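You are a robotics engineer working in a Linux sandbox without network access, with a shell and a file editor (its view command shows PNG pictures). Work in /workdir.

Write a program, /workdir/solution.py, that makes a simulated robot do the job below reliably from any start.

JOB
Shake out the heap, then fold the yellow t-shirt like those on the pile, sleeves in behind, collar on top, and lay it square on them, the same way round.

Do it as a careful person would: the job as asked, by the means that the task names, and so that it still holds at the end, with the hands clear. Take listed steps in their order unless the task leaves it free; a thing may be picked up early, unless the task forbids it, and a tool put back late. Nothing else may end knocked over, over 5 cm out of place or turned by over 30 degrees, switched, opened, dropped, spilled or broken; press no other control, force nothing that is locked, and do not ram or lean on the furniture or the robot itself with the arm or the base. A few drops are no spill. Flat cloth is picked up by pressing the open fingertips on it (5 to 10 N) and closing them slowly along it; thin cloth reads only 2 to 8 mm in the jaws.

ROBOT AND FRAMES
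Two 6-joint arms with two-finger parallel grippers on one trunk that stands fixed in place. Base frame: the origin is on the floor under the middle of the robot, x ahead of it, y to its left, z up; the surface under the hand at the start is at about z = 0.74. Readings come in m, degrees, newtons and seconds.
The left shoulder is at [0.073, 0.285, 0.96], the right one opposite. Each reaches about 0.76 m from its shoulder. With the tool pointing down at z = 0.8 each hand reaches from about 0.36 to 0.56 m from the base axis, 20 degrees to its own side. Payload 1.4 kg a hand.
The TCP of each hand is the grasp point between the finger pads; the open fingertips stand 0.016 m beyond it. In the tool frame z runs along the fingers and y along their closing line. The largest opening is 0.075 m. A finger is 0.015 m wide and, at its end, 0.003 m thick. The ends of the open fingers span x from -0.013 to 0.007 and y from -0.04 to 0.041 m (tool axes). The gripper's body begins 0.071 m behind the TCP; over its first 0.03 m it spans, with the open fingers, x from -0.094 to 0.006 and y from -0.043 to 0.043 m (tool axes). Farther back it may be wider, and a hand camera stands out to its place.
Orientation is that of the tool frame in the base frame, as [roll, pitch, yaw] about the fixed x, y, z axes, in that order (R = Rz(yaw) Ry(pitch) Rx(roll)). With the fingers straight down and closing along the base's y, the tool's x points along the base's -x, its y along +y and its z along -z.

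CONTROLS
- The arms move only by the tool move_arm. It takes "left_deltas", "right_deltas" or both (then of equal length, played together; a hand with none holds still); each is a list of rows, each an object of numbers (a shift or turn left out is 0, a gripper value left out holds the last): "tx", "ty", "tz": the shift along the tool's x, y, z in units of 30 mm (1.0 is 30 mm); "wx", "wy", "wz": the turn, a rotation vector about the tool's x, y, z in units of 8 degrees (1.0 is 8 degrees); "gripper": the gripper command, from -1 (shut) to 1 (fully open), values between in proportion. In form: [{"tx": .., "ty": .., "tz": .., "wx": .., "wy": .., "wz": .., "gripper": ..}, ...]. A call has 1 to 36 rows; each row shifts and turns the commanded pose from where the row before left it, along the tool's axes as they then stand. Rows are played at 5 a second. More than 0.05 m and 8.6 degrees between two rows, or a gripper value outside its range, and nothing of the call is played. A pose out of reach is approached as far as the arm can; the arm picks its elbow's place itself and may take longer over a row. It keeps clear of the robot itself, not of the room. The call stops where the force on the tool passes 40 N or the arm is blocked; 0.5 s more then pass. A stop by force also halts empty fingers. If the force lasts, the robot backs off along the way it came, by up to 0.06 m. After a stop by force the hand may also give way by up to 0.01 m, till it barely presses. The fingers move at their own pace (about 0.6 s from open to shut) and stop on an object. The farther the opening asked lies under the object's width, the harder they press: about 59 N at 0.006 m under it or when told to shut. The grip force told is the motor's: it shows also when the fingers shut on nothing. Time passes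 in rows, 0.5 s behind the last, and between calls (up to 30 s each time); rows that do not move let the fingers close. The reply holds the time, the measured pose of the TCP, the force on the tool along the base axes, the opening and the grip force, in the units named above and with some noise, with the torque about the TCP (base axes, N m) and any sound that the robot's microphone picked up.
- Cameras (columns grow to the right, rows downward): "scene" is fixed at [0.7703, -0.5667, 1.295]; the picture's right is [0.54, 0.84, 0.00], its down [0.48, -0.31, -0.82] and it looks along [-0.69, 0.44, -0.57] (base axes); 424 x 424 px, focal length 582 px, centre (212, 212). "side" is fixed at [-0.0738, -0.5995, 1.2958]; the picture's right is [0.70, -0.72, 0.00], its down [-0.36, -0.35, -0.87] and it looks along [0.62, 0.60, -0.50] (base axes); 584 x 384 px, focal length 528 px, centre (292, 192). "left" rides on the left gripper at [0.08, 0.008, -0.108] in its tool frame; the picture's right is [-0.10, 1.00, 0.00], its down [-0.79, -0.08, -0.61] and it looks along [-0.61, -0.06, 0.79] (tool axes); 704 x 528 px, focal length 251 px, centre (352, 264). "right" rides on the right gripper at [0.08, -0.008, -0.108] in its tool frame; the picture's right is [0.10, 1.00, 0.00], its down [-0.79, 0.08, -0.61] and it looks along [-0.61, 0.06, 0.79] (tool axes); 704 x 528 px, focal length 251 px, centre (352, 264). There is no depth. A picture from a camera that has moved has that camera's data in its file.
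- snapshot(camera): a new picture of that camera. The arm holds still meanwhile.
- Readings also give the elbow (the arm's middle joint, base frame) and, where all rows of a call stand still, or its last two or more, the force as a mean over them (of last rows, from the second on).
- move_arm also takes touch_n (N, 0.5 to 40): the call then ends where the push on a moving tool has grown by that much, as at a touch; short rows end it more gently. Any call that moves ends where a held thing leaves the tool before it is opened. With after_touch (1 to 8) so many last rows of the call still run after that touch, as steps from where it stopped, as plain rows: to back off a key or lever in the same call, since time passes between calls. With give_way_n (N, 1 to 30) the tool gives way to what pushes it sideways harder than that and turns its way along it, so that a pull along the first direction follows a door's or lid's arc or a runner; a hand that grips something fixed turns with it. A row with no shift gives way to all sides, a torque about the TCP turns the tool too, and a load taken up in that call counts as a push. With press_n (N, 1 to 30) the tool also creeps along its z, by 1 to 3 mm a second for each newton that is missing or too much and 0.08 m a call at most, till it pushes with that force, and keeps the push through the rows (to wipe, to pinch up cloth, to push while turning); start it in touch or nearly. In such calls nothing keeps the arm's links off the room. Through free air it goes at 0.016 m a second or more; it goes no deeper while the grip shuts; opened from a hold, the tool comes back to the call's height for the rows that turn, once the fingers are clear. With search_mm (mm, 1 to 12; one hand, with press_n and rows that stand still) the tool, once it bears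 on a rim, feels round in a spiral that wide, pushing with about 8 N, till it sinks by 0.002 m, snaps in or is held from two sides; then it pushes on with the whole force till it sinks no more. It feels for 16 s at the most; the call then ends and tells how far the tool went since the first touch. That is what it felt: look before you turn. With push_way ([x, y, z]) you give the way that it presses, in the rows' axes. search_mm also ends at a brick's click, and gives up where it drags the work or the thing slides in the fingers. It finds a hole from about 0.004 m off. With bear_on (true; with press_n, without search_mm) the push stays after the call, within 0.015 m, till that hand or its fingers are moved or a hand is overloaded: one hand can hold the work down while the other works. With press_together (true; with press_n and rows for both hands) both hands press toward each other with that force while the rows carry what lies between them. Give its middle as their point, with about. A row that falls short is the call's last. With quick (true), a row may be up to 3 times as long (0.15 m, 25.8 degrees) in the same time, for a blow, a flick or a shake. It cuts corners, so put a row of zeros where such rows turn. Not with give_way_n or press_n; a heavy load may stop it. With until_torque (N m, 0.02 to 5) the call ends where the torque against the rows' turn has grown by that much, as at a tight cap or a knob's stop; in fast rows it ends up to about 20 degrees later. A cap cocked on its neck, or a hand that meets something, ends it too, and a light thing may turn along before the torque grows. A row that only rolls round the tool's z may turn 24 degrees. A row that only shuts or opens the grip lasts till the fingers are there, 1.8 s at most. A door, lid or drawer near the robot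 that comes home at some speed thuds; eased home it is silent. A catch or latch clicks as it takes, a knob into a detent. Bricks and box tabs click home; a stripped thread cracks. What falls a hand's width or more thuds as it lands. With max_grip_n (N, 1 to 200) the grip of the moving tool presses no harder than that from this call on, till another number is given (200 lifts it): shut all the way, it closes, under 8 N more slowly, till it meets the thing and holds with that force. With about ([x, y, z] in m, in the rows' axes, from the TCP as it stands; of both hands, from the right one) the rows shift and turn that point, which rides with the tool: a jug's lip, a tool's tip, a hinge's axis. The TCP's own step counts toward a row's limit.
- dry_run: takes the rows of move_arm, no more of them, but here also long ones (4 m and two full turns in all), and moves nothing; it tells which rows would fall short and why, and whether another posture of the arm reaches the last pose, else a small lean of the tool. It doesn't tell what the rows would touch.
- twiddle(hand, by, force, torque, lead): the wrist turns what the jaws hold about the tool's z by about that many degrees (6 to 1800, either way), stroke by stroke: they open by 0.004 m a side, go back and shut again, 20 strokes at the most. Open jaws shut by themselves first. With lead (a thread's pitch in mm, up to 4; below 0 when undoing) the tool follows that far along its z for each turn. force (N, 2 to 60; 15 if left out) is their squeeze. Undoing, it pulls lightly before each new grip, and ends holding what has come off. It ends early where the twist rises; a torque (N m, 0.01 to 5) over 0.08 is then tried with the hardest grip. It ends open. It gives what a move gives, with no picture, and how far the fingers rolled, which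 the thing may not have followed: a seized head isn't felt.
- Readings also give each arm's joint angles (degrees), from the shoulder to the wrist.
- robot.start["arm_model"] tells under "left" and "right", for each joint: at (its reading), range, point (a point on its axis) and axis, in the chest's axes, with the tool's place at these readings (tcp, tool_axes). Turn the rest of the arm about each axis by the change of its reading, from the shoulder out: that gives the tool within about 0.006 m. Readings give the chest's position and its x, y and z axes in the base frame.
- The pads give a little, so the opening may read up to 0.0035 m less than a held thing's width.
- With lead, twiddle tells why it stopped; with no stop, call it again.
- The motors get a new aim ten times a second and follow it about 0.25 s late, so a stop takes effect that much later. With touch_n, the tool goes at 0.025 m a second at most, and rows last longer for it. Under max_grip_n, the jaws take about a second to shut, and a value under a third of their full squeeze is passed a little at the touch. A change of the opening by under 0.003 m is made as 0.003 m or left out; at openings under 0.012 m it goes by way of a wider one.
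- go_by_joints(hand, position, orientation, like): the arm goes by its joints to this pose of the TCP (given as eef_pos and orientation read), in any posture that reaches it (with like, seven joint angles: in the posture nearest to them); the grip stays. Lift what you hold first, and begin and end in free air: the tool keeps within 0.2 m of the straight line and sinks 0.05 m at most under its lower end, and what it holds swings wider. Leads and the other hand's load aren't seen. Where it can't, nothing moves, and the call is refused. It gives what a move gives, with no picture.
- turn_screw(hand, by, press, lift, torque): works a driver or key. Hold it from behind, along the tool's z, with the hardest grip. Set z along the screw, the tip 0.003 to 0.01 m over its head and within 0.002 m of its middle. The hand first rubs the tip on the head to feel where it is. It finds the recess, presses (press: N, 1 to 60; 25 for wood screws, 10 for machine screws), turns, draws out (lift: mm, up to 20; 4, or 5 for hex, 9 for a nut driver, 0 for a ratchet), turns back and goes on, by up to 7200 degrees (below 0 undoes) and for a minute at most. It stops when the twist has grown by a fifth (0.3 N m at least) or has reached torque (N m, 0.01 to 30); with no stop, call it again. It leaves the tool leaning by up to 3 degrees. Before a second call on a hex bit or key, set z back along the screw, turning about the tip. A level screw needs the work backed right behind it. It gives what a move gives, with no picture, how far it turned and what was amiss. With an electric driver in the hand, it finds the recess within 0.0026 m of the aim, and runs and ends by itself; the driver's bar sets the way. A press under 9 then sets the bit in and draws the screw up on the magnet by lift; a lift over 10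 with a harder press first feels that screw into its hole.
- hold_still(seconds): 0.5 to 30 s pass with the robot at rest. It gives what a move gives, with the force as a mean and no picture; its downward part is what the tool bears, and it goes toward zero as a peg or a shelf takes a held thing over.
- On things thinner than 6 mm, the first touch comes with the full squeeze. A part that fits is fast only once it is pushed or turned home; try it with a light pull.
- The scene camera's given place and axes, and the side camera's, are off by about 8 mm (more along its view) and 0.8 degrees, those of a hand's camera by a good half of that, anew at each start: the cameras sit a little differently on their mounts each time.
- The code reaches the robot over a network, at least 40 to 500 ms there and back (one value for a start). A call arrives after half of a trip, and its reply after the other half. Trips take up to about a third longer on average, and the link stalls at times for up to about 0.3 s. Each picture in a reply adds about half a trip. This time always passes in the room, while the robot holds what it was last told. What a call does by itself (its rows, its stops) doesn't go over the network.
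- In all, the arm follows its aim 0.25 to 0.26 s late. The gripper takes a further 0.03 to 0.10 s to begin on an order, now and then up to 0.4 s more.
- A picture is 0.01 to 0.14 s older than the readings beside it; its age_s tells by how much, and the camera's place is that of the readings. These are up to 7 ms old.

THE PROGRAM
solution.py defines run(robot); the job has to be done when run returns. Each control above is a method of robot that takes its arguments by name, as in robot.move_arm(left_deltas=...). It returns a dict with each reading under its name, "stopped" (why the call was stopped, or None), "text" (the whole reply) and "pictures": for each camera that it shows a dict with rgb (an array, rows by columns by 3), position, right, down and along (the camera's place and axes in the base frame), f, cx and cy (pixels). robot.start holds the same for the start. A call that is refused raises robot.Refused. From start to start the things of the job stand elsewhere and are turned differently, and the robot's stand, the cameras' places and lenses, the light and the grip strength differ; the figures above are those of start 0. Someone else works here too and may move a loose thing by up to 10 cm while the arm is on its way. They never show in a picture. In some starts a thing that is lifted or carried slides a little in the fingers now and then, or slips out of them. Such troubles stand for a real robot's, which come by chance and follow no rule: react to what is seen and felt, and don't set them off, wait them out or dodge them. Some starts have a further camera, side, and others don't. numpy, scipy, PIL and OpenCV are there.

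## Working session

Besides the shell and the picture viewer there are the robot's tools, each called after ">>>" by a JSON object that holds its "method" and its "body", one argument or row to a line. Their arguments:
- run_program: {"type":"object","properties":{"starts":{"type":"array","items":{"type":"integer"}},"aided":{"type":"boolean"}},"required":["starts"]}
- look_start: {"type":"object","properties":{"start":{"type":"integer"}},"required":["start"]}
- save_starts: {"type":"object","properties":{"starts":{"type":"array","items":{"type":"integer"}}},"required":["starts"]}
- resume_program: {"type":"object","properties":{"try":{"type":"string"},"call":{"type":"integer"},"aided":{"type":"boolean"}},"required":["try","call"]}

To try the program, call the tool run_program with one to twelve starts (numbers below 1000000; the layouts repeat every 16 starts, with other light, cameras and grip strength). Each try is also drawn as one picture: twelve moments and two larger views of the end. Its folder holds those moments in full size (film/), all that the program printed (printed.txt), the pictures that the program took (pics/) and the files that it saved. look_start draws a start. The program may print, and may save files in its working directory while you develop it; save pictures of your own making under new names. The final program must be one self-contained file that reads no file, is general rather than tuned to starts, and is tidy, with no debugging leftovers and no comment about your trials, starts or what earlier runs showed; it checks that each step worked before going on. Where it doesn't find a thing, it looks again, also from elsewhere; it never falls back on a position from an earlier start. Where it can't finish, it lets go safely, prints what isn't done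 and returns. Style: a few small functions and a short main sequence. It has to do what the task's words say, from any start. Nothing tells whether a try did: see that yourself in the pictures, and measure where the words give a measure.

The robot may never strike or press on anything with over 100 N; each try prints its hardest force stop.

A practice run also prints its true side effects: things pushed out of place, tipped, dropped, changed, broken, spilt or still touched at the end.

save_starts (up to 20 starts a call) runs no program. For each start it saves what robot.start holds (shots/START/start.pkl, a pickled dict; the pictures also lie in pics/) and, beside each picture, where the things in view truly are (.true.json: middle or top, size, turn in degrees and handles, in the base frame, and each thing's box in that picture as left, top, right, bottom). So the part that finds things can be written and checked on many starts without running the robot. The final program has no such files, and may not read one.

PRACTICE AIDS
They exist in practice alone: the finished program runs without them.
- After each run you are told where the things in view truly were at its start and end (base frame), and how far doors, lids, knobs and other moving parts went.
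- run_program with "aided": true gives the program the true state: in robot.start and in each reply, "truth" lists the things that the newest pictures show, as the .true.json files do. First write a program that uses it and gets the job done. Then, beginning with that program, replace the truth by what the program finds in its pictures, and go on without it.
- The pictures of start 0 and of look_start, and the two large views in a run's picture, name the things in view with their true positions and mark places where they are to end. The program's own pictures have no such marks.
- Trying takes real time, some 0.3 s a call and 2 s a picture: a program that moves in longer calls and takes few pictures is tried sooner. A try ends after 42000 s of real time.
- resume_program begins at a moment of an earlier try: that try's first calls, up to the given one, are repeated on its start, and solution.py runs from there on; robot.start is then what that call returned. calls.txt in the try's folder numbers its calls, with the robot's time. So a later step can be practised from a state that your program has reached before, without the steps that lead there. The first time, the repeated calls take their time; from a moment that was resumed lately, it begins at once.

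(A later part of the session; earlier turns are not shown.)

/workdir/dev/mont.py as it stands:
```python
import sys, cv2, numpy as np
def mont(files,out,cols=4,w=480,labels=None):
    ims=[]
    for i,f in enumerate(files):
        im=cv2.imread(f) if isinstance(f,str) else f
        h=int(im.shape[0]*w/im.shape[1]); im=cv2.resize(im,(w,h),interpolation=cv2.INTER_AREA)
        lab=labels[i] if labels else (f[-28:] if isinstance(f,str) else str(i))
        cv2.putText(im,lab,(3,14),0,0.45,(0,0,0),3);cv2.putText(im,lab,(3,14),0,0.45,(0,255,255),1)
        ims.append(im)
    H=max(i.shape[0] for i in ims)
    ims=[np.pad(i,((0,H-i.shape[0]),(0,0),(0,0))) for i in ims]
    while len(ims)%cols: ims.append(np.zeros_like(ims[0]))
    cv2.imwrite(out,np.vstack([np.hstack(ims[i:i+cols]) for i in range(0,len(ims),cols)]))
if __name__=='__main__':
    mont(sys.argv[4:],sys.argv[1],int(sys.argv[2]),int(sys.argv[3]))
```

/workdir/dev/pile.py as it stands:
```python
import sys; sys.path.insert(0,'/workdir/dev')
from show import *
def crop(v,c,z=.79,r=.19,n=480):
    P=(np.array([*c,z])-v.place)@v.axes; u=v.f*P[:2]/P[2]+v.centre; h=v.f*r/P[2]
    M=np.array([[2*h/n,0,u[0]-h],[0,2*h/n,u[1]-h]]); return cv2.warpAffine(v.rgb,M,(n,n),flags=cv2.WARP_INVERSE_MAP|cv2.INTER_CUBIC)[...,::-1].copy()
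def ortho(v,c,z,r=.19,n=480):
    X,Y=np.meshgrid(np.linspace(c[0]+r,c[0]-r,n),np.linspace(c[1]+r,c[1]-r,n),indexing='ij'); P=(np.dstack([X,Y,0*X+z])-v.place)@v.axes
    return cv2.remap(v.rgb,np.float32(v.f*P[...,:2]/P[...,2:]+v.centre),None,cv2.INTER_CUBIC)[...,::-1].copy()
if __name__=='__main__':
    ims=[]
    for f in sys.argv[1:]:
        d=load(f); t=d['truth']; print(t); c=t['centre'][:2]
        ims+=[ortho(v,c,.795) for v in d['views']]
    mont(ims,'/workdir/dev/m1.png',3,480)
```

```bash
cd /workdir && cat src/f_handle.py src/g_job.py
```

```text
# ---------------------------------------------------------------- handling cloth

PINCH_OPENING = 0.03


def raised(poses, by):
    return {hand: pose + np.array([0, 0, by, 0, 0, 0]) for hand, pose in poses.items()}


def openings(hands, width):
    return {hand + "_opening": width for hand in hands}


def axes_at(poses):
    return {hand: tool_at(hand, joints_for(hand, pose))[1] for hand, pose in poses.items()}


def way_up(rig, scene, poses, heights):
    """Poses straight above these, turned no more than need be."""
    places, axes = {hand: flat(pose) for hand, pose in poses.items()}, axes_at(poses)
    floor, way = max(pose[2] for pose in poses.values()), [poses]
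    for height in heights:
        way.append(postures(rig, scene, places, floor + height, axes, way[-1]))
    return way[1:]


def pinch(rig, scene, places, closing=None, turning=1, opening=PINCH_OPENING, height=TABLE):
    """Press the open fingertips on the cloth and close them along it. Returns the ways in which they closed."""
    wanted = {}
    for hand, place in places.items():
        natural = 1j * unit(place - flat(SHOULDER[hand]))
        way = unit(closing[hand]) if closing else natural
        wanted[hand] = pointing(way * np.sign((way * np.sqrt(turning + 0j) / natural).real))
    poses = raised(postures(rig, scene, places, height - 0.012, wanted), 0.012)
    top, *way_down = way_up(rig, scene, poses, (0.012, 0.04, 0.08, 0.12))[::-1]
    rig.move(*travel(rig, scene, top, opening), *way_down, {**raised(poses, V.get("press", -0.009)), "rows": 2})
    given = {hand: rig.true_tool(hand)[0][2] - rig.pose[hand][2] for hand in places}
    LOG(rig, 'pressed', {h: (round(g * 1e3, 1), rig.reading[h + '_wrist_force'][2], poses[h].round(3).tolist()) for h, g in given.items()})
    if min(given.values()) < 0.006:
        rig.move({hand: rig.pose[hand] - [0, 0, max(0.011 - given[hand], 0), 0, 0, 0] for hand in places})
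    ways = {hand: unit(flat(axes[:, 1])) for hand, axes in axes_at(poses).items()}
    pressed = {hand: rig.pose[hand] for hand in places}

    def closed_to(width):
        return {**raised(pressed, 0.1 * width), **openings(places, width), "rows": 2}

    rig.move(*map(closed_to, np.linspace(opening, 0.013, round(opening / 0.01))[1:]), {**closed_to(0), "rows": 1}, {"rows": 2})
    LOG(rig, 'shut', [(h, rig.width(h)) for h in places])
    check_hold(rig, places)
    return ways


def check_hold(rig, hands):
    if min(rig.width(hand) for hand in hands) < 0.0008:
        raise Interrupted("the cloth is not in the fingers")


def let_go(rig, scene, hands):
    """Open the fingers and lift them out of the cloth."""
    here = {hand: rig.pose[hand] for hand in hands}
    rig.move({**raised(here, 0.002), **openings(hands, PINCH_OPENING), "rows": 1}, {"rows": 2},
             *way_up(rig, scene, here, (0.015, 0.035, 0.07, 0.105, 0.14)))


def shake(rig, hands):
    top = {hand: rig.pose[hand] for hand in hands}
    rig.move(*[raised(top, -0.11), {}, top, {}] * 2, quick=True)
    check_hold(rig, hands)


class Hold:
    """Both hands holding the cloth. Its way points across the line between them, with the left hand on the left."""

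    def __init__(self, rig, scene, ways):
        self.rig, self.scene, self.poses = rig, scene, rig.pose
        left, right = (flat(rig.pose[hand]) for hand in HANDS)
        self.middle, self.way, self.span = (left + right) / 2, unit(left - right) / 1j, abs(left - right)
        self.height, self.lean = rig.pose["right"][2], 0
        self.twist = {hand: ways[hand] / self.way for hand in HANDS}

    def step(self, middle, way, height, lean=0):
        self.middle, self.way, self.height, self.lean = middle, way, height, lean
        places = {"left": middle + 0.5j * way * self.span, "right": middle - 0.5j * way * self.span}
        wanted = {hand: pointing(way * self.twist[hand], way * lean) for hand in HANDS}
        self.poses = postures(self.rig, self.scene, places, height, wanted, self.poses)
        return self.poses

    def steps(self, middle, way, height, lean=0, speed=0.22):
        """Steps of one row each along a straight line; they keep the span while the hands turn."""
        start, first, low, leaning = self.middle, self.way, self.height, self.lean
        angle = np.angle(way / first, deg=True)
        count = int(max(abs(angle) / 7, np.hypot(abs(middle - start), np.abs(height - low).max()) / (0.2 * speed))) + 1
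        return [self.step(start + part * (middle - start), first * towards(part * angle), low + part * (height - low),
                          leaning + part * (lean - leaning)) for part in np.arange(1, count + 1) / count]

    def move(self, *steps, quick=False):
        self.rig.move(*steps, quick=quick)
        check_hold(self.rig, HANDS)

    def lift(self, middle, way, height):
        self.move(*self.steps(self.middle, self.way, self.height + 0.085), *self.steps(middle, way, height))

    def stretch(self, most, by=0.025):
        """Part the hands until the cloth between them is taut."""
        while self.span < most:
            self.span += by
            self.move(self.step(self.middle, self.way, self.height))
            pull = flat(np.subtract(self.rig.reading["right_wrist_force"], self.rig.reading["left_wrist_force"])) / 2
            reached = abs(flat(self.rig.true_tool("left")[0] - self.rig.true_tool("right")[0]))
            LOG(self.rig, 'stretch', round(self.span, 3), round(reached, 3), round((pull / self.way).imag, 1))
            if (pull / self.way).imag > 3:
                self.span = reached - 0.003
                self.move(self.step(self.middle, self.way, self.height))
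                return

    def lay(self, place, length, slack):
        """Draw the hanging cloth down onto the table, so that it trails behind the hands."""
        self.move(*self.steps(place.at(length), place.way, TABLE + length + 0.02 + slack), {"rows": 2})
        self.move(*self.steps(place.at(0.015), place.way, TABLE + 0.035 + slack, 20, 0.2),
                  *self.steps(place.origin, place.way, TABLE + 0.012, 20, 0.1))
        let_go(self.rig, self.scene, HANDS)


def take(rig, scene, left, right, closing=None, turning=1, opening=PINCH_OPENING):
    closing = closing and dict(zip(HANDS, closing))
    return Hold(rig, scene, pinch(rig, scene, {"left": left, "right": right}, closing, turning, opening))


def put_down(rig, scene):
    """After a mishap, lower whatever still hangs from a hand onto the free table, and let go."""
    shut = [hand for hand in HANDS if rig.opening[hand] < 0.01]
    holding = [hand for hand in shut if rig.width(hand) >= 0.0008 and rig.pose[hand][2] > TABLE + 0.1]
    if holding:
        hand, other = holding[-1], "left" if holding[-1] == "right" else "right"
        rig.move({other + "_opening": 0.04, "rows": 1}, {"rows": 2}, raised({other: rig.pose[other]}, 0.05), {other: PARKED[other]})
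        rig.move({hand: [0.37, -0.3, TABLE + 0.45, 60, 0, 0]}, {hand: [0.33, -0.2, TABLE + 0.06, 35, 0, 0]})
        shut = [hand]
    if shut:
        let_go(rig, scene, shut)


# ---------------------------------------------------------------- the steps of the job

def corner(mask, score, inset=0.015):
    """A place just inside the cloth's edge where the score is highest."""
    points = MAP[mask]
    tip = points[score(points).argmax()]
    return tip + inset * unit(points[abs(points - tip) < 0.04].mean() - tip)


def trailing_end(rig, scene, hand, way):
    view = rig.see(hand)
    DUMP(rig, 'tip', [view])
    rgb, seen = table_map(view)
    return corner(largest_patch(yellow(rgb) & seen), lambda points: (points / way).real - 3 * scene.awkward(hand, points))


def spread_place(scene):
    return scene.best_place([0.25j, -0.25j, 0.33 - 0.17j, 0.33 + 0.17j], 10,
                            {"left": [0.22j, 0.31 + 0.12j], "right": -0.22j}, 0.32 + 0.22j)


def spread(hold, place, length):
    hold.stretch(0.6)
    shake(hold.rig, HANDS)
    hold.lay(place, length, 0.045)


def shake_out(rig, scene):
    """Hang the shirt from a corner, take its lowest point twice over, and spread it between the hands.

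    As the right hand begins at the left end, doing this once more turns the other face up.
    """
    place = spread_place(scene)
    y = place.origin.imag + 0.17
    thin = 1 - cv2.blur(np.float32(scene.shirt), (41, 41))
    rig.move({"left": PARKED["left"]})
    pinch(rig, scene, {"right": corner(scene.shirt, lambda points: read_map(thin, points) + points.imag
                                       - 20 * scene.awkward("right", points))})
    rig.move(raised({"right": rig.pose["right"]}, 0.04), {"right": [0.37, y - 0.15, 1.05, 25, 0, 0], "speed": 0.35},
             {"right": [0.37, y - 0.1, 1.41, 80, 0, 0], "speed": 0.4}, quick=True)
    shake(rig, ["right"])
    rig.move({"right": [0.36, y, TABLE + 0.52, 60, 0, 0]},
             {"right": [0.34, y - 0.33, TABLE + 0.2, 30, 0, 0], "left": [0.27, y + 0.04, 0.985, 5, 0, 30]})
    pinch(rig, scene, {"left": trailing_end(rig, scene, "left", 1j)})
    rig.move({"right_opening": 0.075, "rows": 1}, {"right": [0.25, -0.58, 1.0, 10, 0, 0], **raised({"left": rig.pose["left"]}, 0.15)})
    rig.move({"left": [0.32, -0.2, 1.41, 85, 0, 0], "speed": 0.4}, quick=True)
    shake(rig, ["left"])
    rig.move({"left": [0.32, -0.3, TABLE + 0.53, 75, 0, 0]}, {"left": [0.34, -0.02, TABLE + 0.27, 45, 0, 0]},
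             {"right": [0.26, -0.36, 0.985, 5, 0, 0]})
    ways = pinch(rig, scene, {"right": trailing_end(rig, scene, "right", -1j)})
    hold = Hold(rig, scene, {**ways, "left": unit(flat(rig.true_tool("left")[1][:, 1]))})
    hold.span = 0.38
    hold.move(raised({"right": rig.pose["right"]}, 0.1), hold.step(place.at(0.17), place.way, TABLE + 0.46))
    spread(hold, place, 0.33)


def on_cloth(scene, place, margin=0.011):
    inner = MAP[cv2.erode(np.uint8(scene.shirt), disc(2 * margin)) > 0]
    return inner[abs(inner - place).argmin()]


def spread_by_sleeves(rig, scene, top, side):
    """With one sleeve and the collar lying flat, take that sleeve's end and the other shoulder."""
    cuff = np.linspace(SLEEVE_END, CUFF_END, 6) - 0.005 - 0.016j
    cuff = top.at(cuff.real + 1j * side * cuff.imag)
    ends = [cuff[scene.awkward("left" if side * top.way.real > 0 else "right", cuff).argmin()],
            top.at(SHOULDER_END.real - 0.015 - 1j * side * SHOULDER_END.imag)]
    left, right = sorted((on_cloth(scene, end) for end in ends), key=lambda end: -(end / towards(20)).imag)
    place = spread_place(scene)
    hold = take(rig, scene, left, right)
    hold.lift(place.at(0.15), place.way, TABLE + 0.52)
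    spread(hold, place, 0.36)


def lay_flat(rig, scene, hem):
    """Take both corners of the hem and lay the shirt out with its collar away from the robot."""
    ends = []
    for side in (1, -1):
        end, outward = hem.at(HEM_END.real + 1j * side * HEM_END.imag), hem.way * unit(1j * side - 1)
        near = scene.shirt & (abs(MAP - end) < 0.06)
        tip = corner(near, lambda points: (points / outward).real - 0.3 * abs(points - end), 0)
        inside = on_cloth(scene, tip + hem.way * (0.02 - 0.019j * side))
        ends.append((scene.edge_from(inside, -hem.way) + V.get('ca', 0.001) * hem.way, 1j * hem.way))
    (left, left_way), (right, right_way) = sorted(ends, key=lambda end: -(end[0] / towards(20)).imag)
    shape = [0.155j, -0.155j, 0.2 - 0.17j, 0.28 - 0.23j, 0.4 - 0.15j, 0.4 + 0.12j, 0.28 + 0.17j]
    place = scene.best_place(shape, 5, {"left": [0.145j, 0.09j], "right": [-0.145j, 0.38 + 0.09j]}, 0.41 + 0.15j)
    hold = take(rig, scene, left, right, (left_way, right_way), opening=0.04)
    hold.lift(place.at(0.18), place.way, TABLE + 0.55)
    hold.stretch(0.35, 0.015)
    shake(rig, HANDS)
    hold.lay(place, 0.41, 0)


def fold_sides(rig, scene, shirt):
    """Lift the shirt by its left fold line and drape it right and back left, so that both sides go under."""
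    half = np.array([V.get('hw', 0.078), HALF_WIDTH])
    hem = scene.edge_from(shirt.at(-0.3 + 1j * V.get('hu', half[0])), -shirt.way) + np.arange(V.get('hin', 0.03), 0.08, 0.002) * shirt.way
    hem = hem[scene.awkward("left", hem).argmin()]
    shoulder = scene.edge_from(shirt.at(-0.12 + 1j * half[1]), shirt.way) - 0.012 * shirt.way
    length = abs(shoulder - hem)
    place = scene.best_place([-0.02 + 0.09j, -0.02 - 0.09j, 0.38 - 0.09j, 0.38 + 0.09j], -10,
                             {"left": [0.09j, 0.17 + 0.09j], "right": [length + 0.09j, 0.17 - 0.09j]}, -0.1j)
    hold = take(rig, scene, hem, shoulder, (1j * shirt.way,) * 2, place.way / shirt.way, 0.036)

    def over(across, height, lean=0, speed=0.15):
        near, far = place.at(np.array([0, length]) + 1j * across)
        return hold.steps((near + far) / 2, 1j * unit(far - near), TABLE + height, lean, speed)

    hold.lift(place.at(length / 2 + 0.066j), 1j * place.way, TABLE + 0.37)
    hold.stretch(length + 0.08, 0.012)
    DUMP(rig, 'sidehang', fixed=True)
    hold.move(*over(0.15 - half, 0.15 + 2 * half, 0, 0.08), *over(-0.02 - half, 2 * half))
    DUMP(rig, 'turn', fixed=True)
    hold.move(*over(0.02 - half, 2 * half - 0.005, 0, 0.1), *over(half - 0.03, 0.04, -30), *over(half, 0.012, -35, 0.06))
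    DUMP(rig, 'down', fixed=True)
    let_go(rig, scene, HANDS)


def fold_onto_pile(rig, scene, strip):
    """Lift the strip by its middle and lay it on the pile doubled, the collar's half on top."""
    straddle = V.get('straddle', 0)
    pile, across, inset = scene.pile, 1j * strip.way, 0.01 if straddle else 0.018
    left, right = (scene.edge_from(strip.at(-HALF_LENGTH), side * across) - side * inset * across for side in (1, -1))
    hold = take(rig, scene, left, right, (across if straddle else strip.way,) * 2, pile.way / strip.way, 0.036 if straddle else 0.045)
    hold.span += 0.004
    hold.lift(hold.middle, hold.way, PILE_TOP + HALF_LENGTH + 0.04)
    hold.move(*hold.steps(pile.at(0.01), pile.way, PILE_TOP + HALF_LENGTH + 0.03, 0, 0.15))
    rig.wait(1.0)
    DUMP(rig, 'halfhang', fixed=True)
    hold.move(*hold.steps(pile.at(0.01), pile.way, PILE_TOP + HALF_LENGTH + 0.005, 0, 0.06),
              *hold.steps(pile.at(0.025 - HALF_LENGTH), pile.way, PILE_TOP + 0.04, 15, 0.13),
              *hold.steps(pile.at(0.005 - HALF_LENGTH), pile.way, PILE_TOP + 0.018, 15, 0.06))
    DUMP(rig, 'laid', fixed=True)
    let_go(rig, scene, HANDS)
```

```bash
cd /workdir && cat dev/dbg.py dev/exp6.py dev/exp8.py dev/variant.txt; cat dev/dry.py dev/dry.sh; cat dev/edit.py dev/res.sh dev/brief.sh
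```

```text
# ================= dev only
import pickle, time, traceback, os
LOGF = open('log.txt', 'w', buffering=1); T0 = time.time(); DUMPN = [0]; TRUTH = [None]; RIG = [None]; CALLF = open('calls.pkl', 'wb')
np.set_printoptions(precision=3, suppress=True, linewidth=170)
def LOG(rig, *a): print(('%6.1f %5.0f ' % (rig.reading['t'], time.time() - T0) + ' '.join(map(str, a))).replace('np.float64', ''), file=LOGF)
def tshirt(r):
    for t in r.get('truth') or []:
        if t['name'].startswith('yellow'): return t
class Spy:
    def __init__(s, robot): s.r = robot; s.n = 0
    def __getattr__(s, k):
        v = getattr(s.r, k)
        if k in ('start', 'Refused'): return v
        def f(**kw):
            out = v(**kw); s.n += 1; TRUTH[0] = tshirt(out) or TRUTH[0]
            if k != 'snapshot':
                pickle.dump((s.n, k, kw, {a: b for a, b in out.items() if a != 'pictures'}, dict(RIG[0].command), dict(RIG[0].pose)), CALLF); CALLF.flush()
            return out
        return f
def DUMP(rig, tag, views=(), fixed=False):
    DUMPN[0] += 1; name = 'd%02d_%s' % (DUMPN[0], tag); ims = []
    if fixed:
        for c in ('scene', 'side'):
            try: s = rig.robot.snapshot(camera=c); cv2.imwrite(name + '_' + c + '.jpg', s['pictures'][c]['rgb'][..., ::-1])
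            except Exception: pass
    t = TRUTH[0]
    if views: pickle.dump(dict(views=[(cv2.imencode('.png', v.rgb)[1],) + tuple(v[1:]) for v in views], truth=t, errors=rig.errors, mount=rig.mount, pose=rig.pose), open(name + '.pkl', 'wb'))
    LOG(rig, name, 'call', rig.robot.n, *(('open', t['lies_open'], 'own', t['own_corners'], 'neck', t['neck'], 'top', t['top_z']) if t else ()))
V = {}
import glob, re
def calls_of(d):
    fh = open(d + '/calls.pkl', 'rb'); L = []
    try:
        while 1: L.append(pickle.load(fh))
    except Exception: return L
def load_dump(f):
    d = pickle.load(open(f, 'rb')); d['views'] = [View(cv2.imdecode(v[0], 1), *v[1:]) for v in d['views']]; return d
def resumed(rig):
    """Rebuild rig and scene at the moment that was resumed."""
    st = rig.robot.start; here = os.path.basename(os.getcwd()); k = re.search(r'start(\d+)', here).group(1)
    for d in sorted(glob.glob('/workdir/runs/*_start' + k + '*')):
        if d.endswith(here) or not os.path.exists(d + '/calls.pkl'): continue
        c = [c for c in calls_of(d) if len(c) > 5 and abs(c[3]['t'] - st['t']) < 0.15 and np.abs(np.subtract(c[3]['left_eef_pos'] + c[3]['right_eef_pos'], list(st['left_eef_pos']) + list(st['right_eef_pos']))).max() < 0.002]
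        if c: break
    else: raise RuntimeError('no such moment %s %s' % (st['t'], here))
    c = c[0]; rig.command, rig.pose = c[4], c[5]; scene = Scene(); fresh = False
    rig.opening = {h: (c[2][h + '_deltas'][-1]['gripper'] + 1) * .0375 for h in HANDS}
    if os.path.exists(d + '/scene0.pkl'): scene, rig.errors, rig.mount = (lambda s, e, m: ((scene.__dict__.update(s), scene)[1], e, m))(*pickle.load(open(d + '/scene0.pkl', 'rb')))
    for line in open(d + '/log.txt'):
        m = re.search(r'(d\d+_after\S*) call (\d+)', line)
        if m and int(m.group(2)) <= c[0] + 1:
            D = load_dump(d + '/' + m.group(1) + '.pkl'); rig.errors, rig.mount = D['errors'], D['mount']; scene.update(D['views']); fresh = int(m.group(2)) == c[0] + 1; TRUTH[0] = D['truth']
    pickle.dump((dict(bare=scene.bare, pile=scene.pile and tuple(scene.pile)), rig.errors, rig.mount), open('scene0.pkl', 'wb'))
    if type(scene.pile) is tuple: scene.pile = Fit(*scene.pile)
    LOG(rig, 'resumed', d, c[0], fresh)
    if not fresh: scene.look(rig)
    return scene
def variant(table):
    n = int(os.path.basename(os.getcwd())[:3]); V.update(table.get(n, {})); return n

def layout(rig):
    p = [t for t in rig.robot.start.get('truth') or [] if 'pink' in t['name']]
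    return [-69, -118, -109, -102, -106, -94, -97, -79, -96, -65, -58, -99, -108, -85, -105, -103].index(round(p[0]['yaw'])) if p else 0
def main(rig):
    try: k = layout(rig)
    except ValueError: k = 0
    LOG(rig, 'variant', k, 'cal', calibrate(rig))
    scene = Scene(); last = None; trail = []
    while True:
        scene.look(rig); DUMP(rig, 'after_%s' % last, scene.views)
        if last == 'pile' or rig.reading['t'] > 400: break
        edge = outline(scene.shirt); fits = {n: match(edge, globals()[n]) for n in ('STRIP', 'FLAT', 'HEM', 'LEFT_TOP', 'RIGHT_TOP')}
        LOG(rig, {n: (np.round(f.origin, 2).item(), round(np.angle(f.way, deg=True)), round(f.share, 2), scene.shows_front(f)) for n, f in fits.items()}, 'pile', np.round(scene.pile.origin, 3), round(np.angle(scene.pile.way, deg=True)))
        try:
            if trail[-3:] == [last] * 3:
                last = 'shake'; shake_out(rig, scene)
            elif last in ('sides', 'pile!') and fits['STRIP'].share > 0.55 and fits['STRIP'].way.real > 0.6:
                last = 'pile'; fold_onto_pile(rig, scene, fits['STRIP'], k // 2 % 2)
            elif fits['FLAT'].share > 0.75 and fits['FLAT'].way.real > 0.6:
                last = 'sides'; fold_sides(rig, scene, fits['FLAT'], k % 2)
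            elif fits['HEM'].share > (0.85 if last in (None, 'shake', 'shake!') else 0.72):
                last = 'flat'; lay_flat(rig, scene, fits['HEM'])
            elif max(fits['LEFT_TOP'].share, fits['RIGHT_TOP'].share) > 0.77:
                side = 1 if fits['LEFT_TOP'].share > fits['RIGHT_TOP'].share else -1
                last = 'sleeves'; spread_by_sleeves(rig, scene, fits['LEFT_TOP' if side > 0 else 'RIGHT_TOP'], side)
            else:
                last = 'shake'; shake_out(rig, scene)
        except Interrupted as e:
            LOG(rig, 'INTERRUPTED', e); last += '!'
            if trail[-2:] == ['shake!'] * 2: break
            put_down(rig, scene)
        trail.append(last)
    print(k, ' '.join(trail))
def run(robot):
    rig = RIG[0] = Rig(Spy(robot))
    try: main(rig)
    except Exception as e:
        LOG(rig, traceback.format_exc()); print(repr(e)[:150])

def main(rig):
    V.update(eval(open('/workdir/dev/variant.txt').read()))
    scene = resumed(rig); LOG(rig, V)
    for op in V['ops']:
        edge = outline(scene.shirt); fit = match(edge, dict(flat=HEM, sides=FLAT, pile=STRIP)[op]); LOG(rig, fit)
        if op == 'pile' and fit.way.real < 0: fit = Fit(fit.at(-0.41), -fit.way, fit.share)
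        dict(flat=lay_flat, sides=fold_sides, pile=fold_onto_pile)[op](rig, scene, fit)
        scene.look(rig); DUMP(rig, 'after_' + op, scene.views)
def run(robot):
    rig = RIG[0] = Rig(Spy(robot))
    try: main(rig)
    except Exception as e:
        LOG(rig, traceback.format_exc()); print(repr(e)[:150])
dict(ops=['flat','sides','pile'])
"""Chain the ops on a kinematic stand-in (no cloth) in saved scenes; report strain along all rows."""
import pickle,sys,os,glob,time,numpy as np
from scipy.spatial.transform import Rotation as Rot
os.makedirs('/tmp/dry',exist_ok=True); os.chdir('/tmp/dry')
exec(compile(open('/workdir/solution.py').read(),'solution.py','exec'))
def load(f):
    d=pickle.load(open(f,'rb')); return [View(cv2.imdecode(v[0],1),*v[1:]) for v in d['views']]
class R:
    class Refused(Exception): pass
    def __init__(s,st): s.start=st; s.r=dict(st); s.n=0; s.worst=(0,); s.rows=[]
    def move_arm(s,quick=False,**kw):
        r=dict(s.r); s.n+=1
        for i in range(len(kw['left_deltas'])):
            J={}
            for h in HANDS:
                w=kw[h+'_deltas'][i]; p=np.array(r[h+'_eef_pos']); A=Rot.from_euler('xyz',r[h+'_orientation'],degrees=True).as_matrix()
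                t=np.array([w['tx'],w['ty'],w['tz']])*.03; o=np.array([w['wx'],w['wy'],w['wz']])*8; k=3 if quick else 1
                assert np.linalg.norm(t)<=.05*k and np.linalg.norm(o)<=8.6*k
                p=p+A@t; A=A@Rot.from_rotvec(o,degrees=True).as_matrix(); P=pose_of(h,p+A@TCP_TO_TIP,A); J[h]=joints_for(h,P); s.rows.append((h,P))
                r[h+'_eef_pos']=list(p); r[h+'_orientation']=list(Rot.from_matrix(A).as_euler('xyz',degrees=True)); r[h+'_gripper_width']=max(.003,(w['gripper']+1)*.0375)
            e=strain(rig,scene,J); j=int(e.argmax())
            if e[j]>s.worst[0]: s.worst=(round(float(e[j]),3),('arm%d-%d'%divmod(j,16) if j<256 else 'trunk%d-%d'%divmod(j-256,8) if j<272 else 'room%d-%d'%divmod(j-272,7) if j<286 else 'joint%d'%(j-286)),'call',s.n,s.rows[-2][1].round(2).tolist(),s.rows[-1][1].round(2).tolist())
        span=np.linalg.norm(np.subtract(r['left_eef_pos'],r['right_eef_pos'])); r['right_wrist_force']=[0,10.*(span>(.385 if abs(r["left_eef_pos"][1]-r["right_eef_pos"][1])<.25 else .46)),0]
        r['text']=''; r['t']+=.2*len(kw['left_deltas'])+.7; s.r=r; return r
    def hold_still(s,seconds): return s.r
    def snapshot(s,camera): return dict(pictures={camera:s.start['pictures'][camera]})
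DUMP=lambda *a,**k:None
places=[]; _bp=Scene.best_place
def best_place(*a):
    p=_bp(*a); places.append(p); c=(p.at(np.array(a[1]))-MAP_CORNER)/CELL; cv2.polylines(IM[-1],[np.int32(np.c_[c.imag,c.real])],True,{10:(255,0,0),5:(0,0,255)}.get(a[2],(0,150,0)),2); return p
Scene.best_place=best_place
def setshirt(fit,side):
    c=(fit.at(np.array(mirrored(side)+COLLAR+side))-MAP_CORNER)/CELL; scene.shirt=cv2.fillPoly(np.zeros(MAP_SHAPE,np.uint8),[np.int32(np.round(np.c_[c.imag,c.real]))],1)>0; return fit
WHOLE=SLEEVE+[HEM_END]; NARROW=[-.027+.09j,-.41+.09j]
IM=[]
def trailing_end(rig,scene,hand,way): return flat(rig.pose['right' if hand=='left' else 'left'])+way*.25
verbose='-v' in sys.argv
for s in [a for a in sys.argv[1:] if a[0]!='-'] or (0,1,2,3,4,5,6,7,8,10,11,14):
    robot=R(pickle.load(open(f'/workdir/shots/{s}/start.pkl','rb'))); rig=Rig(robot); scene=Scene()
    v=load(f'/workdir/runs/004_start{s}/d02_heap.pkl')[::-1]+load(f'/workdir/runs/004_start{s}/d01_pile.pkl'); scene.update(v); scene.update=lambda v:None
    on_cloth=lambda scene,p,m=0:p; IM.append(scene.rgb[...,::-1].copy())
    def op(name,f):
        scene.look(rig); w=robot.worst if robot.worst[0]>.008 else ''; robot.worst=(0,); robot.n=0; t=rig.reading['t']; c=time.process_time(); n=len(places)
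        try: f(); e=''
        except Interrupted as x: e=repr(x)
        p=places[-1]
        if e or w or robot.worst[0]>(.0125 if 'trunk' in str(robot.worst) else .006) or '-a' in sys.argv: print(s,name,'sim %.0f cpu %.1f'%(rig.reading['t']-t,time.process_time()-c),'' if len(places)==n else 'place %s %d cost %.3f'%(np.round(p.origin,2),np.angle(p.way,deg=1),p.share**.5),robot.worst if robot.worst[0]>.006 else robot.worst[0],e,w and ('LOOK',w)); robot.worst=(0,)
    op('shake',lambda:shake_out(rig,scene)); P=places[-1]
    if verbose:
        op('sleeveL',lambda:spread_by_sleeves(rig,scene,Fit(P.at(.2-.14j),P.way*towards(-43),1),1))
        op('sleeveR',lambda:spread_by_sleeves(rig,scene,Fit(P.at(.17+.16j),P.way*towards(50),1),-1))
    op('flat',lambda:lay_flat(rig,scene,setshirt(Fit(P.at(.32-.42),-P.way,1),WHOLE))); P=places[-1]
    if verbose: op('flat2',lambda:lay_flat(rig,scene,setshirt(Fit(P.at(.41),P.way,1),WHOLE)))
    for c in (1,): op("sides%s"%c,lambda:fold_sides(rig,scene,setshirt(Fit(P.at(.395),P.way,1),WHOLE)))
    P=places[-1]
    for c in (0,): op("pile%d"%c,lambda:fold_onto_pile(rig,scene,setshirt(Fit(P.at(.4),P.way,1),NARROW)))

sys.path.insert(0,'/workdir/dev'); from mont import mont
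mont([i[40:390,60:560][::-1,::-1].copy() for i in IM],'/workdir/dev/m%d.png'%(1+(sys.argv[1]=='6')),4,400)
#!/bin/sh
cd /workdir; export OMP_NUM_THREADS=1 OPENBLAS_NUM_THREADS=1
python3 dev/dry.py 0 1 2 3 4 5 $@ > /tmp/d1.txt 2>&1 & python3 dev/dry.py 6 7 8 10 11 14 $@ > /tmp/d2.txt 2>&1; wait; cut -c1-210 /tmp/d1.txt /tmp/d2.txt
def sub(p,*pairs):
    p='/workdir/'+p; s=open(p).read()
    for old,new in zip(pairs[::2],pairs[1::2]):
        assert s.count(old)==1,(p,old,s.count(old)); s=s.replace(old,new)
    open(p,'w').write(s)
#!/bin/sh
# usage: res.sh 015 [cols width] -> log + montage of a resumed try
cd /workdir; for d in runs/$1*; do grep -v "^ *File\|~~\|\^^" $d/log.txt | sed -E 's/ own .* top / top /; s/np.complex128//g; s/([0-9]\.[0-9]{3})[0-9]+/\1/g' | cut -c1-150; python3 dev/show.py dev/m1.png ${2:-4} ${3:-400} $(ls $d/d*.jpg $d/d*.pkl 2>/dev/null| sort); done
#!/bin/sh
for d in /workdir/runs/$1_start*; do echo "== ${d##*start}"; grep -E "INTERR|Interrupted:|shut|strained|after_" $d/log.txt | sed -E 's/^ *([0-9]+)\.[0-9] +[0-9]+ /\1 /; s/ call .*//; s/the commanded pose is now the measured one//; s/the cloth is not in the fingers/EMPTY/; s/INTERRUPTED/!!/; s/out of reach, approached as far as the arm can: //; s/d[0-9]+_after_/>/; s/\(.left., /L/; s/\(.right., /R/; s/shut \[//; s/\)\]//; s/\), / /; s/0\.00([0-9])/\1./g' | cut -c1-130 | tr -s ' ' | awk '{printf "%s | ", $0} END {print ""}'; done
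```

```bash
cd /workdir && ls runs | tr '\n' ' ' | cut -c1-1500; echo; sh dev/brief.sh 011; cat dev/show.py dev/abc.py
```

```text
002_start0 003_start0 003_start1 003_start10 003_start11 003_start2 003_start3 003_start4 003_start5 003_start6 003_start7 003_start8 003_start9 004_start0 004_start1 004_start10 004_start11 004_start14 004_start2 004_start3 004_start4 004_start5 004_start6 004_start7 004_start8 005_start0 005_start1 005_start10 005_start11 005_start14 005_start2 005_start3 005_start4 005_start5 005_start6 005_start7 005_start8 006_start8 007_start8 008_start0 008_start3 008_start5 009_start0 009_start1 009_start10 009_start11 009_start14 009_start2 009_start3 009_start4 009_start5 009_start6 009_start7 009_start8 010_start0 010_start3 010_start5 011_start0 011_start1 011_start10 011_start11 011_start2 011_start3 011_start4 011_start5 011_start6 011_start7 011_start8 011_start9 012_start11 013_start7 014_start11 015_start11 016_start11 017_start5 018_start5 019_start5 020_start5 021_start5 022_start5 023_start5 

== 0
33 >None | 45 R3.8 | 60 L3.8 | 78 R3. | 106 >shake | 120 R3.5 | 135 L3.5 | 152 R4.3 | 186 >shake | 197 L3. R3.2 | 228 >sleeves | 240 L1.9 R3.5 | 271 >flat | 287 L1.6 R2.2 | 317 >sides | 324 !! left hand row 25 (row 25: the arm would meet the robot's body; short by 4. m and 0.0 degrees) | 338 >flat! | 345 !! left hand row 25 (row 25: the arm would meet the robot's body; short by 0.011 m and 2.0 degrees) | 358 >flat! | 365 !! left hand row 27 (row 27: the arm would meet the robot's body; short by 0.02 m and 4.0 degrees) | 379 >flat! | 392 R4.6 | 408 L2.4 | 425 R2.7 | 460 >shake | 
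== 1
34 >None | 48 R3.6 | 63 L4.7 | 80 R3.1 | 114 >shake | 127 R3.8 | 144 L3.4 | 162 R2.5 | 193 >shake | 205 !! right hand row 34 (row 34: the arm would meet the robot's body; short by 0.028 m and 2.0 degrees) | 220 >shake! | 231 !! right hand row 34 (row 34: the arm would meet the robot's body; short by 0.012 m and 1.0 degrees) | 246 >shake! | 258 !! right hand row 34 (row 34: the arm would meet the robot's body; short by 0.029 m and 2.0 degrees) | 
== 10
42 >None | 56 R0.0 | 56 !! EMPTY | 73 >shake! | 87 R3.6 | 104 L6.6 | 124 R2. | 159 >shake | 176 R4.6 | 194 L2.6 | 213 R3.6 | 253 >shake | 263 L3. R3.3 | 300 >sleeves | 315 R4.6 | 333 L2.3 | 352 R3.6 | 388 >shake | 393 strained False [0.205-0.077j] 0.728 282 1.8 [-14.814 -0.629 2.851] | 404 R1.7 | 410 !! right hand row 3 (row 3: the arm can't take that pose from this posture; short by 5. m and 0.0 degrees) | 433 >shake! | 
== 11
32 >None | 44 R4.5 | 60 L2.6 | 76 R4.5 | 108 >shake | 116 L2.6 R3.5 | 151 >sleeves | 161 L1.9 R3.2 | 167 !! EMPTY | 191 >flat! | 203 R0.0 | 203 !! EMPTY | 218 >shake! | 236 R1.9 | 251 L2.6 | 267 R4.5 | 300 >shake | 303 strained False [0.202-0.093j] 0.728 281 3.2 [-13.426 3.501 -13.561] | 313 R2.9 | 328 L3.8 | 345 R3.8 | 378 >shake | 387 L2.2 R3.5 | 418 >sleeves | 
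== 2
34 >None | 47 R4.4 | 62 L2.5 | 79 R2.7 | 116 >shake | 116 strained False [0.376-0.15j 0.384-0.502j] 0.728 272 1.8 [-0.665 0.326 -2.881 0. 0. -0. ] | 124 L1.7 R3.6 | 159 >sleeves | 159 strained False [0.394-0.129j 0.476-0.418j] 0.728 272 1.7 [-0.45 4.699 -4.128 0. 0. -0. ] | 170 L0.0 R3.8 | 170 !! EMPTY | 187 >flat! | 187 strained False [0.4 -0.137j 0.473-0.416j] 0.728 272 1.9 [-0.385 6.373 -0.257 0. 0. -0. ] | 198 L0.8 R3.6 | 204 !! EMPTY | 228 >flat! | 241 R0.0 | 241 !! EMPTY | 257 >shake! | 270 R4.4 | 286 L3.8 | 308 R2.3 | 341 >shake | 352 L2.1 R3.2 | 382 >flat | 391 L3.8 R2.7 | 422 >flat | 
== 3
38 >None | 51 R3.7 | 58 !! right hand row 7 (row 7: the arm can't take that pose from this posture; short by 3. m and 0.0 degrees) | 80 >shake! | 94 R3.9 | 110 L4.1 | 128 R4.8 | 158 >shake | 172 R1.8 | 187 L4.4 | 205 R2.1 | 219 !! left hand row 3 (row 3: joint 4 at its end (1 is at the shoulder); short by 4. m and 0.0 degrees) | 243 >shake! | 256 R4.4 | 272 L0.0 | 272 !! EMPTY | 298 >shake! | 312 R2.1 | 329 L2.5 | 346 R2.1 | 382 >shake | 395 R3. | 413 L1.8 | 430 R1.8 | 437 !! right hand row 1 (row 1: the arm can't take that pose from this posture; short by 0.013 m and 1.0 degrees) | 460 >shake! | 
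== 4
30 >None | 41 R4.7 | 56 L3.1 | 78 R4.7 | 109 >shake | 113 strained False [0.2-0.124j] 0.728 267 3.0 [-19.329 39.755 111.848] | 126 R4.4 | 141 L3.6 | 157 R3.9 | 190 >shake | 194 strained False [0.204-0.119j] 0.728 298 3.1 [11.386 41.078 64.213] | 204 !! stopped in row 7 (right hand): the force on the tool passed its limit at 40 N (the readings are from after the stop);  |  scene.look(rig); DUMP(rig, 'after_%s' % last, scene.views) | <run_path>.Interrupted: stopped in row 4 (right hand): the arm was blocked (hand on the robot's body);  | 
== 5
32 >None | 44 R5.1 | 58 L4.9 | 75 R2.7 | 108 >shake | 117 L2.4 R4.3 | 150 >sleeves | 153 strained False [0.205-0.071j] 0.728 265 3.1 [-2.672 3.63 15.487] | 161 !! right hand row 33 (row 33: the arm would meet the robot's body; short by 0.016 m and 0.0 degrees) | 175 >shake! | 179 strained False [0.205-0.071j] 0.728 298 2.9 [21.37 37.388 49.055] | 191 R3. | 207 L2.7 | 224 R2.2 | 255 >shake | 259 strained False [0.204-0.039j] 0.728 298 3.0 [24.268 35.852 43.801] | 267 !! right hand row 35 (row 35: the arm would meet the robot's body; short by 7. m and 0.0 degrees) | 281 >shake! | 285 strained False [0.204-0.041j] 0.728 298 3.0 [24.308 35.797 43.831] | 293 !! right hand row 35 (row 35: the arm would meet the robot's body; short by 0.037 m and 1.0 degrees) | 308 >shake! | 312 strained False [0.204-0.039j] 0.728 298 3.0 [24.53 35.656 43.455] | 320 !! right hand row 35 (row 35: the arm would meet the robot's body; short by 0.011 m and 0.0 degrees) | 
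== 6
31 >None | 44 R2.9 | 59 L4. | 76 R2.7 | 109 >shake | 121 L2.2 R3.4 | 151 >flat | 164 L2.5 R4. | 166 !! left hand row 7 (row 7: the arm would meet the other arm; short by 0.019 m and 2.0 degrees) | <run_path>.Interrupted: left hand row 7 (row 7: the arm would meet the other arm; short by 0.019 m and 2.0 degrees) | <run_path>.Interrupted: left hand row 4 (row 4: the arm would meet the other arm; short by 0.024 m and 0.0 degrees) | 
== 7
37 >None | 50 R2.9 | 67 L2.4 | 85 R0.0 | 85 !! EMPTY | 107 >shake! | 121 R0.7 | 121 !! EMPTY | 137 >shake! | 151 R0.0 | 151 !! EMPTY | 
== 8
31 >None | 43 R4.2 | 59 L4.6 | 76 R3.5 | 104 >shake | 116 R3.9 | 130 L3.9 | 146 R3.2 | 179 >shake | 192 R2.9 | 206 L2.3 | 223 R4.2 | 255 >shake | 268 R3.9 | 284 L4. | 300 R2.9 | 330 >shake | 343 R2.7 | 359 L3.8 | 377 R3.6 | 410 >shake | 
== 9
44 >None | 58 R3.5 | 74 L3.5 | 95 R1.9 | 134 >shake | 139 strained False [0.212+0.034j] 0.728 265 1.7 [-1.237 2.163 7.006] | 147 !! right hand row 35 (row 35: the arm would meet the robot's body; short by 0.035 m and 4.0 degrees) | 164 >shake! | 168 strained False [0.212+0.034j] 0.728 265 1.8 [-1.264 2.212 7.026] | 176 !! right hand row 35 (row 35: the arm would meet the robot's body; short by 0.038 m and 4.0 degrees) | 193 >shake! | 197 strained False [0.212+0.036j] 0.728 265 1.7 [-1.188 2.111 6.883] | 205 !! right hand row 34 (row 34: the arm would meet the robot's body; short by 5. m and 0.0 degrees) | 
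import sys,glob,pickle,time; sys.path.insert(0,'/workdir/dev')
from mont import mont
exec(''.join(open(f).read() for f in sorted(glob.glob('/workdir/src/[a-d]_*.py'))))
np.set_printoptions(precision=3, suppress=True, linewidth=170)
def load(f):
    d=pickle.load(open(f,'rb')); d['views']=[View(cv2.imdecode(v[0],1),*v[1:]) for v in d['views']]; return d
def mos(f,z=TABLE+.003):
    d=load(f); vs=d['views'][::-1] if '/004_' in f else d['views']; return mosaic([table_map(v,z) for v in vs])
def px(p): c=(p-MAP_CORNER)/CELL; return int(round(c.imag)),int(round(c.real))
def draw(im,pts,col,r=0):
    for p in np.atleast_1d(pts): cv2.circle(im,px(p),r,col,-1 if r<2 else 1)
def cut(im,crop=(40,370,60,520)): return im[crop[0]:crop[1],crop[2]:crop[3]][::-1,::-1].copy()
def top(f,crop=(40,370,60,520),marks=True):
    out=mos(f)[...,::-1].copy(); d=pickle.load(open(f,'rb')); t=d.get('truth')
    if t and marks:
        for p,c in zip(t['own_corners']+[t['neck']],[(255,0,0),(255,200,0),(0,0,255),(255,0,255),(0,160,0)]): draw(out,complex(*p[:2]),c,3)
    return cut(out,crop)
if __name__=='__main__':
    fs=sys.argv[4:]; mont([top(f) if f.endswith('pkl') else f for f in fs],sys.argv[1],int(sys.argv[2]),int(sys.argv[3]),[f.split('/')[-2][9:]+' '+f.split('/')[-1][:-4] for f in fs])
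import sys; sys.path.insert(0,'/workdir/dev')
from pile import *
ims=[];labs=[]
for d in sys.argv[1:]:
    d=glob.glob('/workdir/runs/%s*'%d)[0]
    for f in sorted(glob.glob(d+'/d*after*.pkl')):
        D=load(f); c=D['truth']['centre'][:2]
        if 'pile' in f: ims+=[ortho(D['views'][2],c,.795,.17),ortho(D['views'][0],c,.795,.17)]; labs+=[f[-18:-4],'']; print(D['truth'])
        else:
            im=mos(f)[...,::-1].copy()
            for p,k in zip(D['truth']['own_corners'],[(255,0,0),(255,200,0),(0,0,255),(255,0,255)]): draw(im,complex(*p[:2]),k,2)
            u,v=px(complex(*c)); ims.append(im[max(v-130,0):v+130,u-130:u+130][::-1,::-1].copy()); labs.append(f[-18:-4])
mont(ims,'/workdir/dev/m1.png',4,430,labs)
```

```bash
cd /workdir && ls runs/011_start*/d*_after_shake.pkl | wc -l; python3 dev/show.py dev/m1.png 6 320 $(ls runs/011_start*/d*_after_shake.pkl | sort -V)
```

```text
26
```

View /workdir/dev/m1.png

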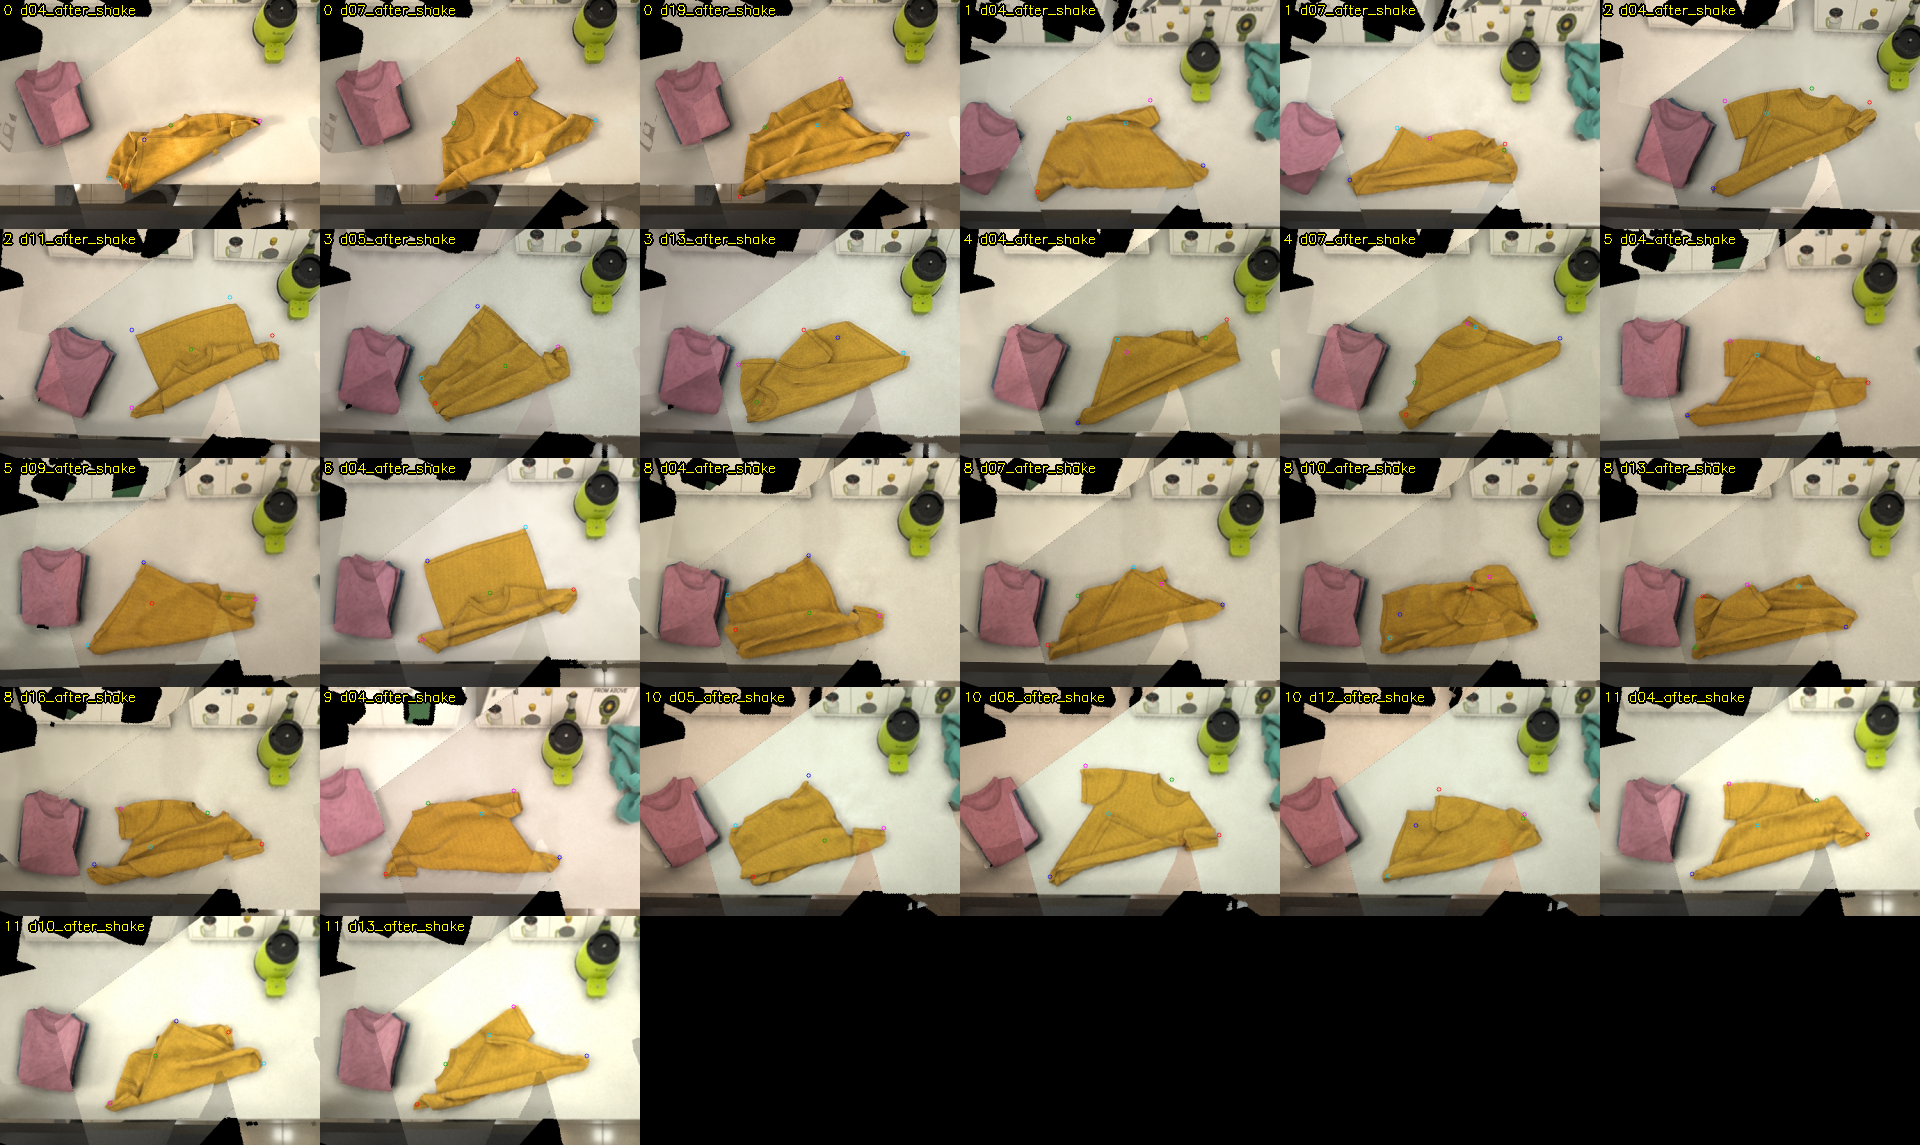

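```bash
cd /workdir && ls runs/009_start5 runs/009_start7; python3 dev/show.py dev/m1.png 8 240 $(ls runs/009_start*/d*_after_*.pkl | grep -v None | sort -V) ; ls runs/009_start*/d*_after_*.pkl | grep -v None | wc -l
```

```text
runs/009_start5:
calls.pkl
calls.txt
d01_after_None.pkl
d02_tip.pkl
d03_tip.pkl
d04_after_shake.pkl
d05_after_sleeves.pkl
d06_after_flat.pkl
d07_halfhang.jpg
d08_after_half.pkl
d09_sidehang.jpg
d10_turn.jpg
d11_down.jpg
d12_after_pile.pkl
film.png
log.txt
printed.txt
solution.py

runs/009_start7:
calls.pkl
calls.txt
d01_after_None.pkl
d02_tip.pkl
d03_tip.pkl
d04_after_shake.pkl
d05_after_sleeves.pkl
d06_after_flat.pkl
d07_halfhang.jpg
d08_after_half.pkl
d09_sidehang.jpg
d10_turn.jpg
d11_down.jpg
d12_after_pile.pkl
film.png
log.txt
printed.txt
solution.py
68
```

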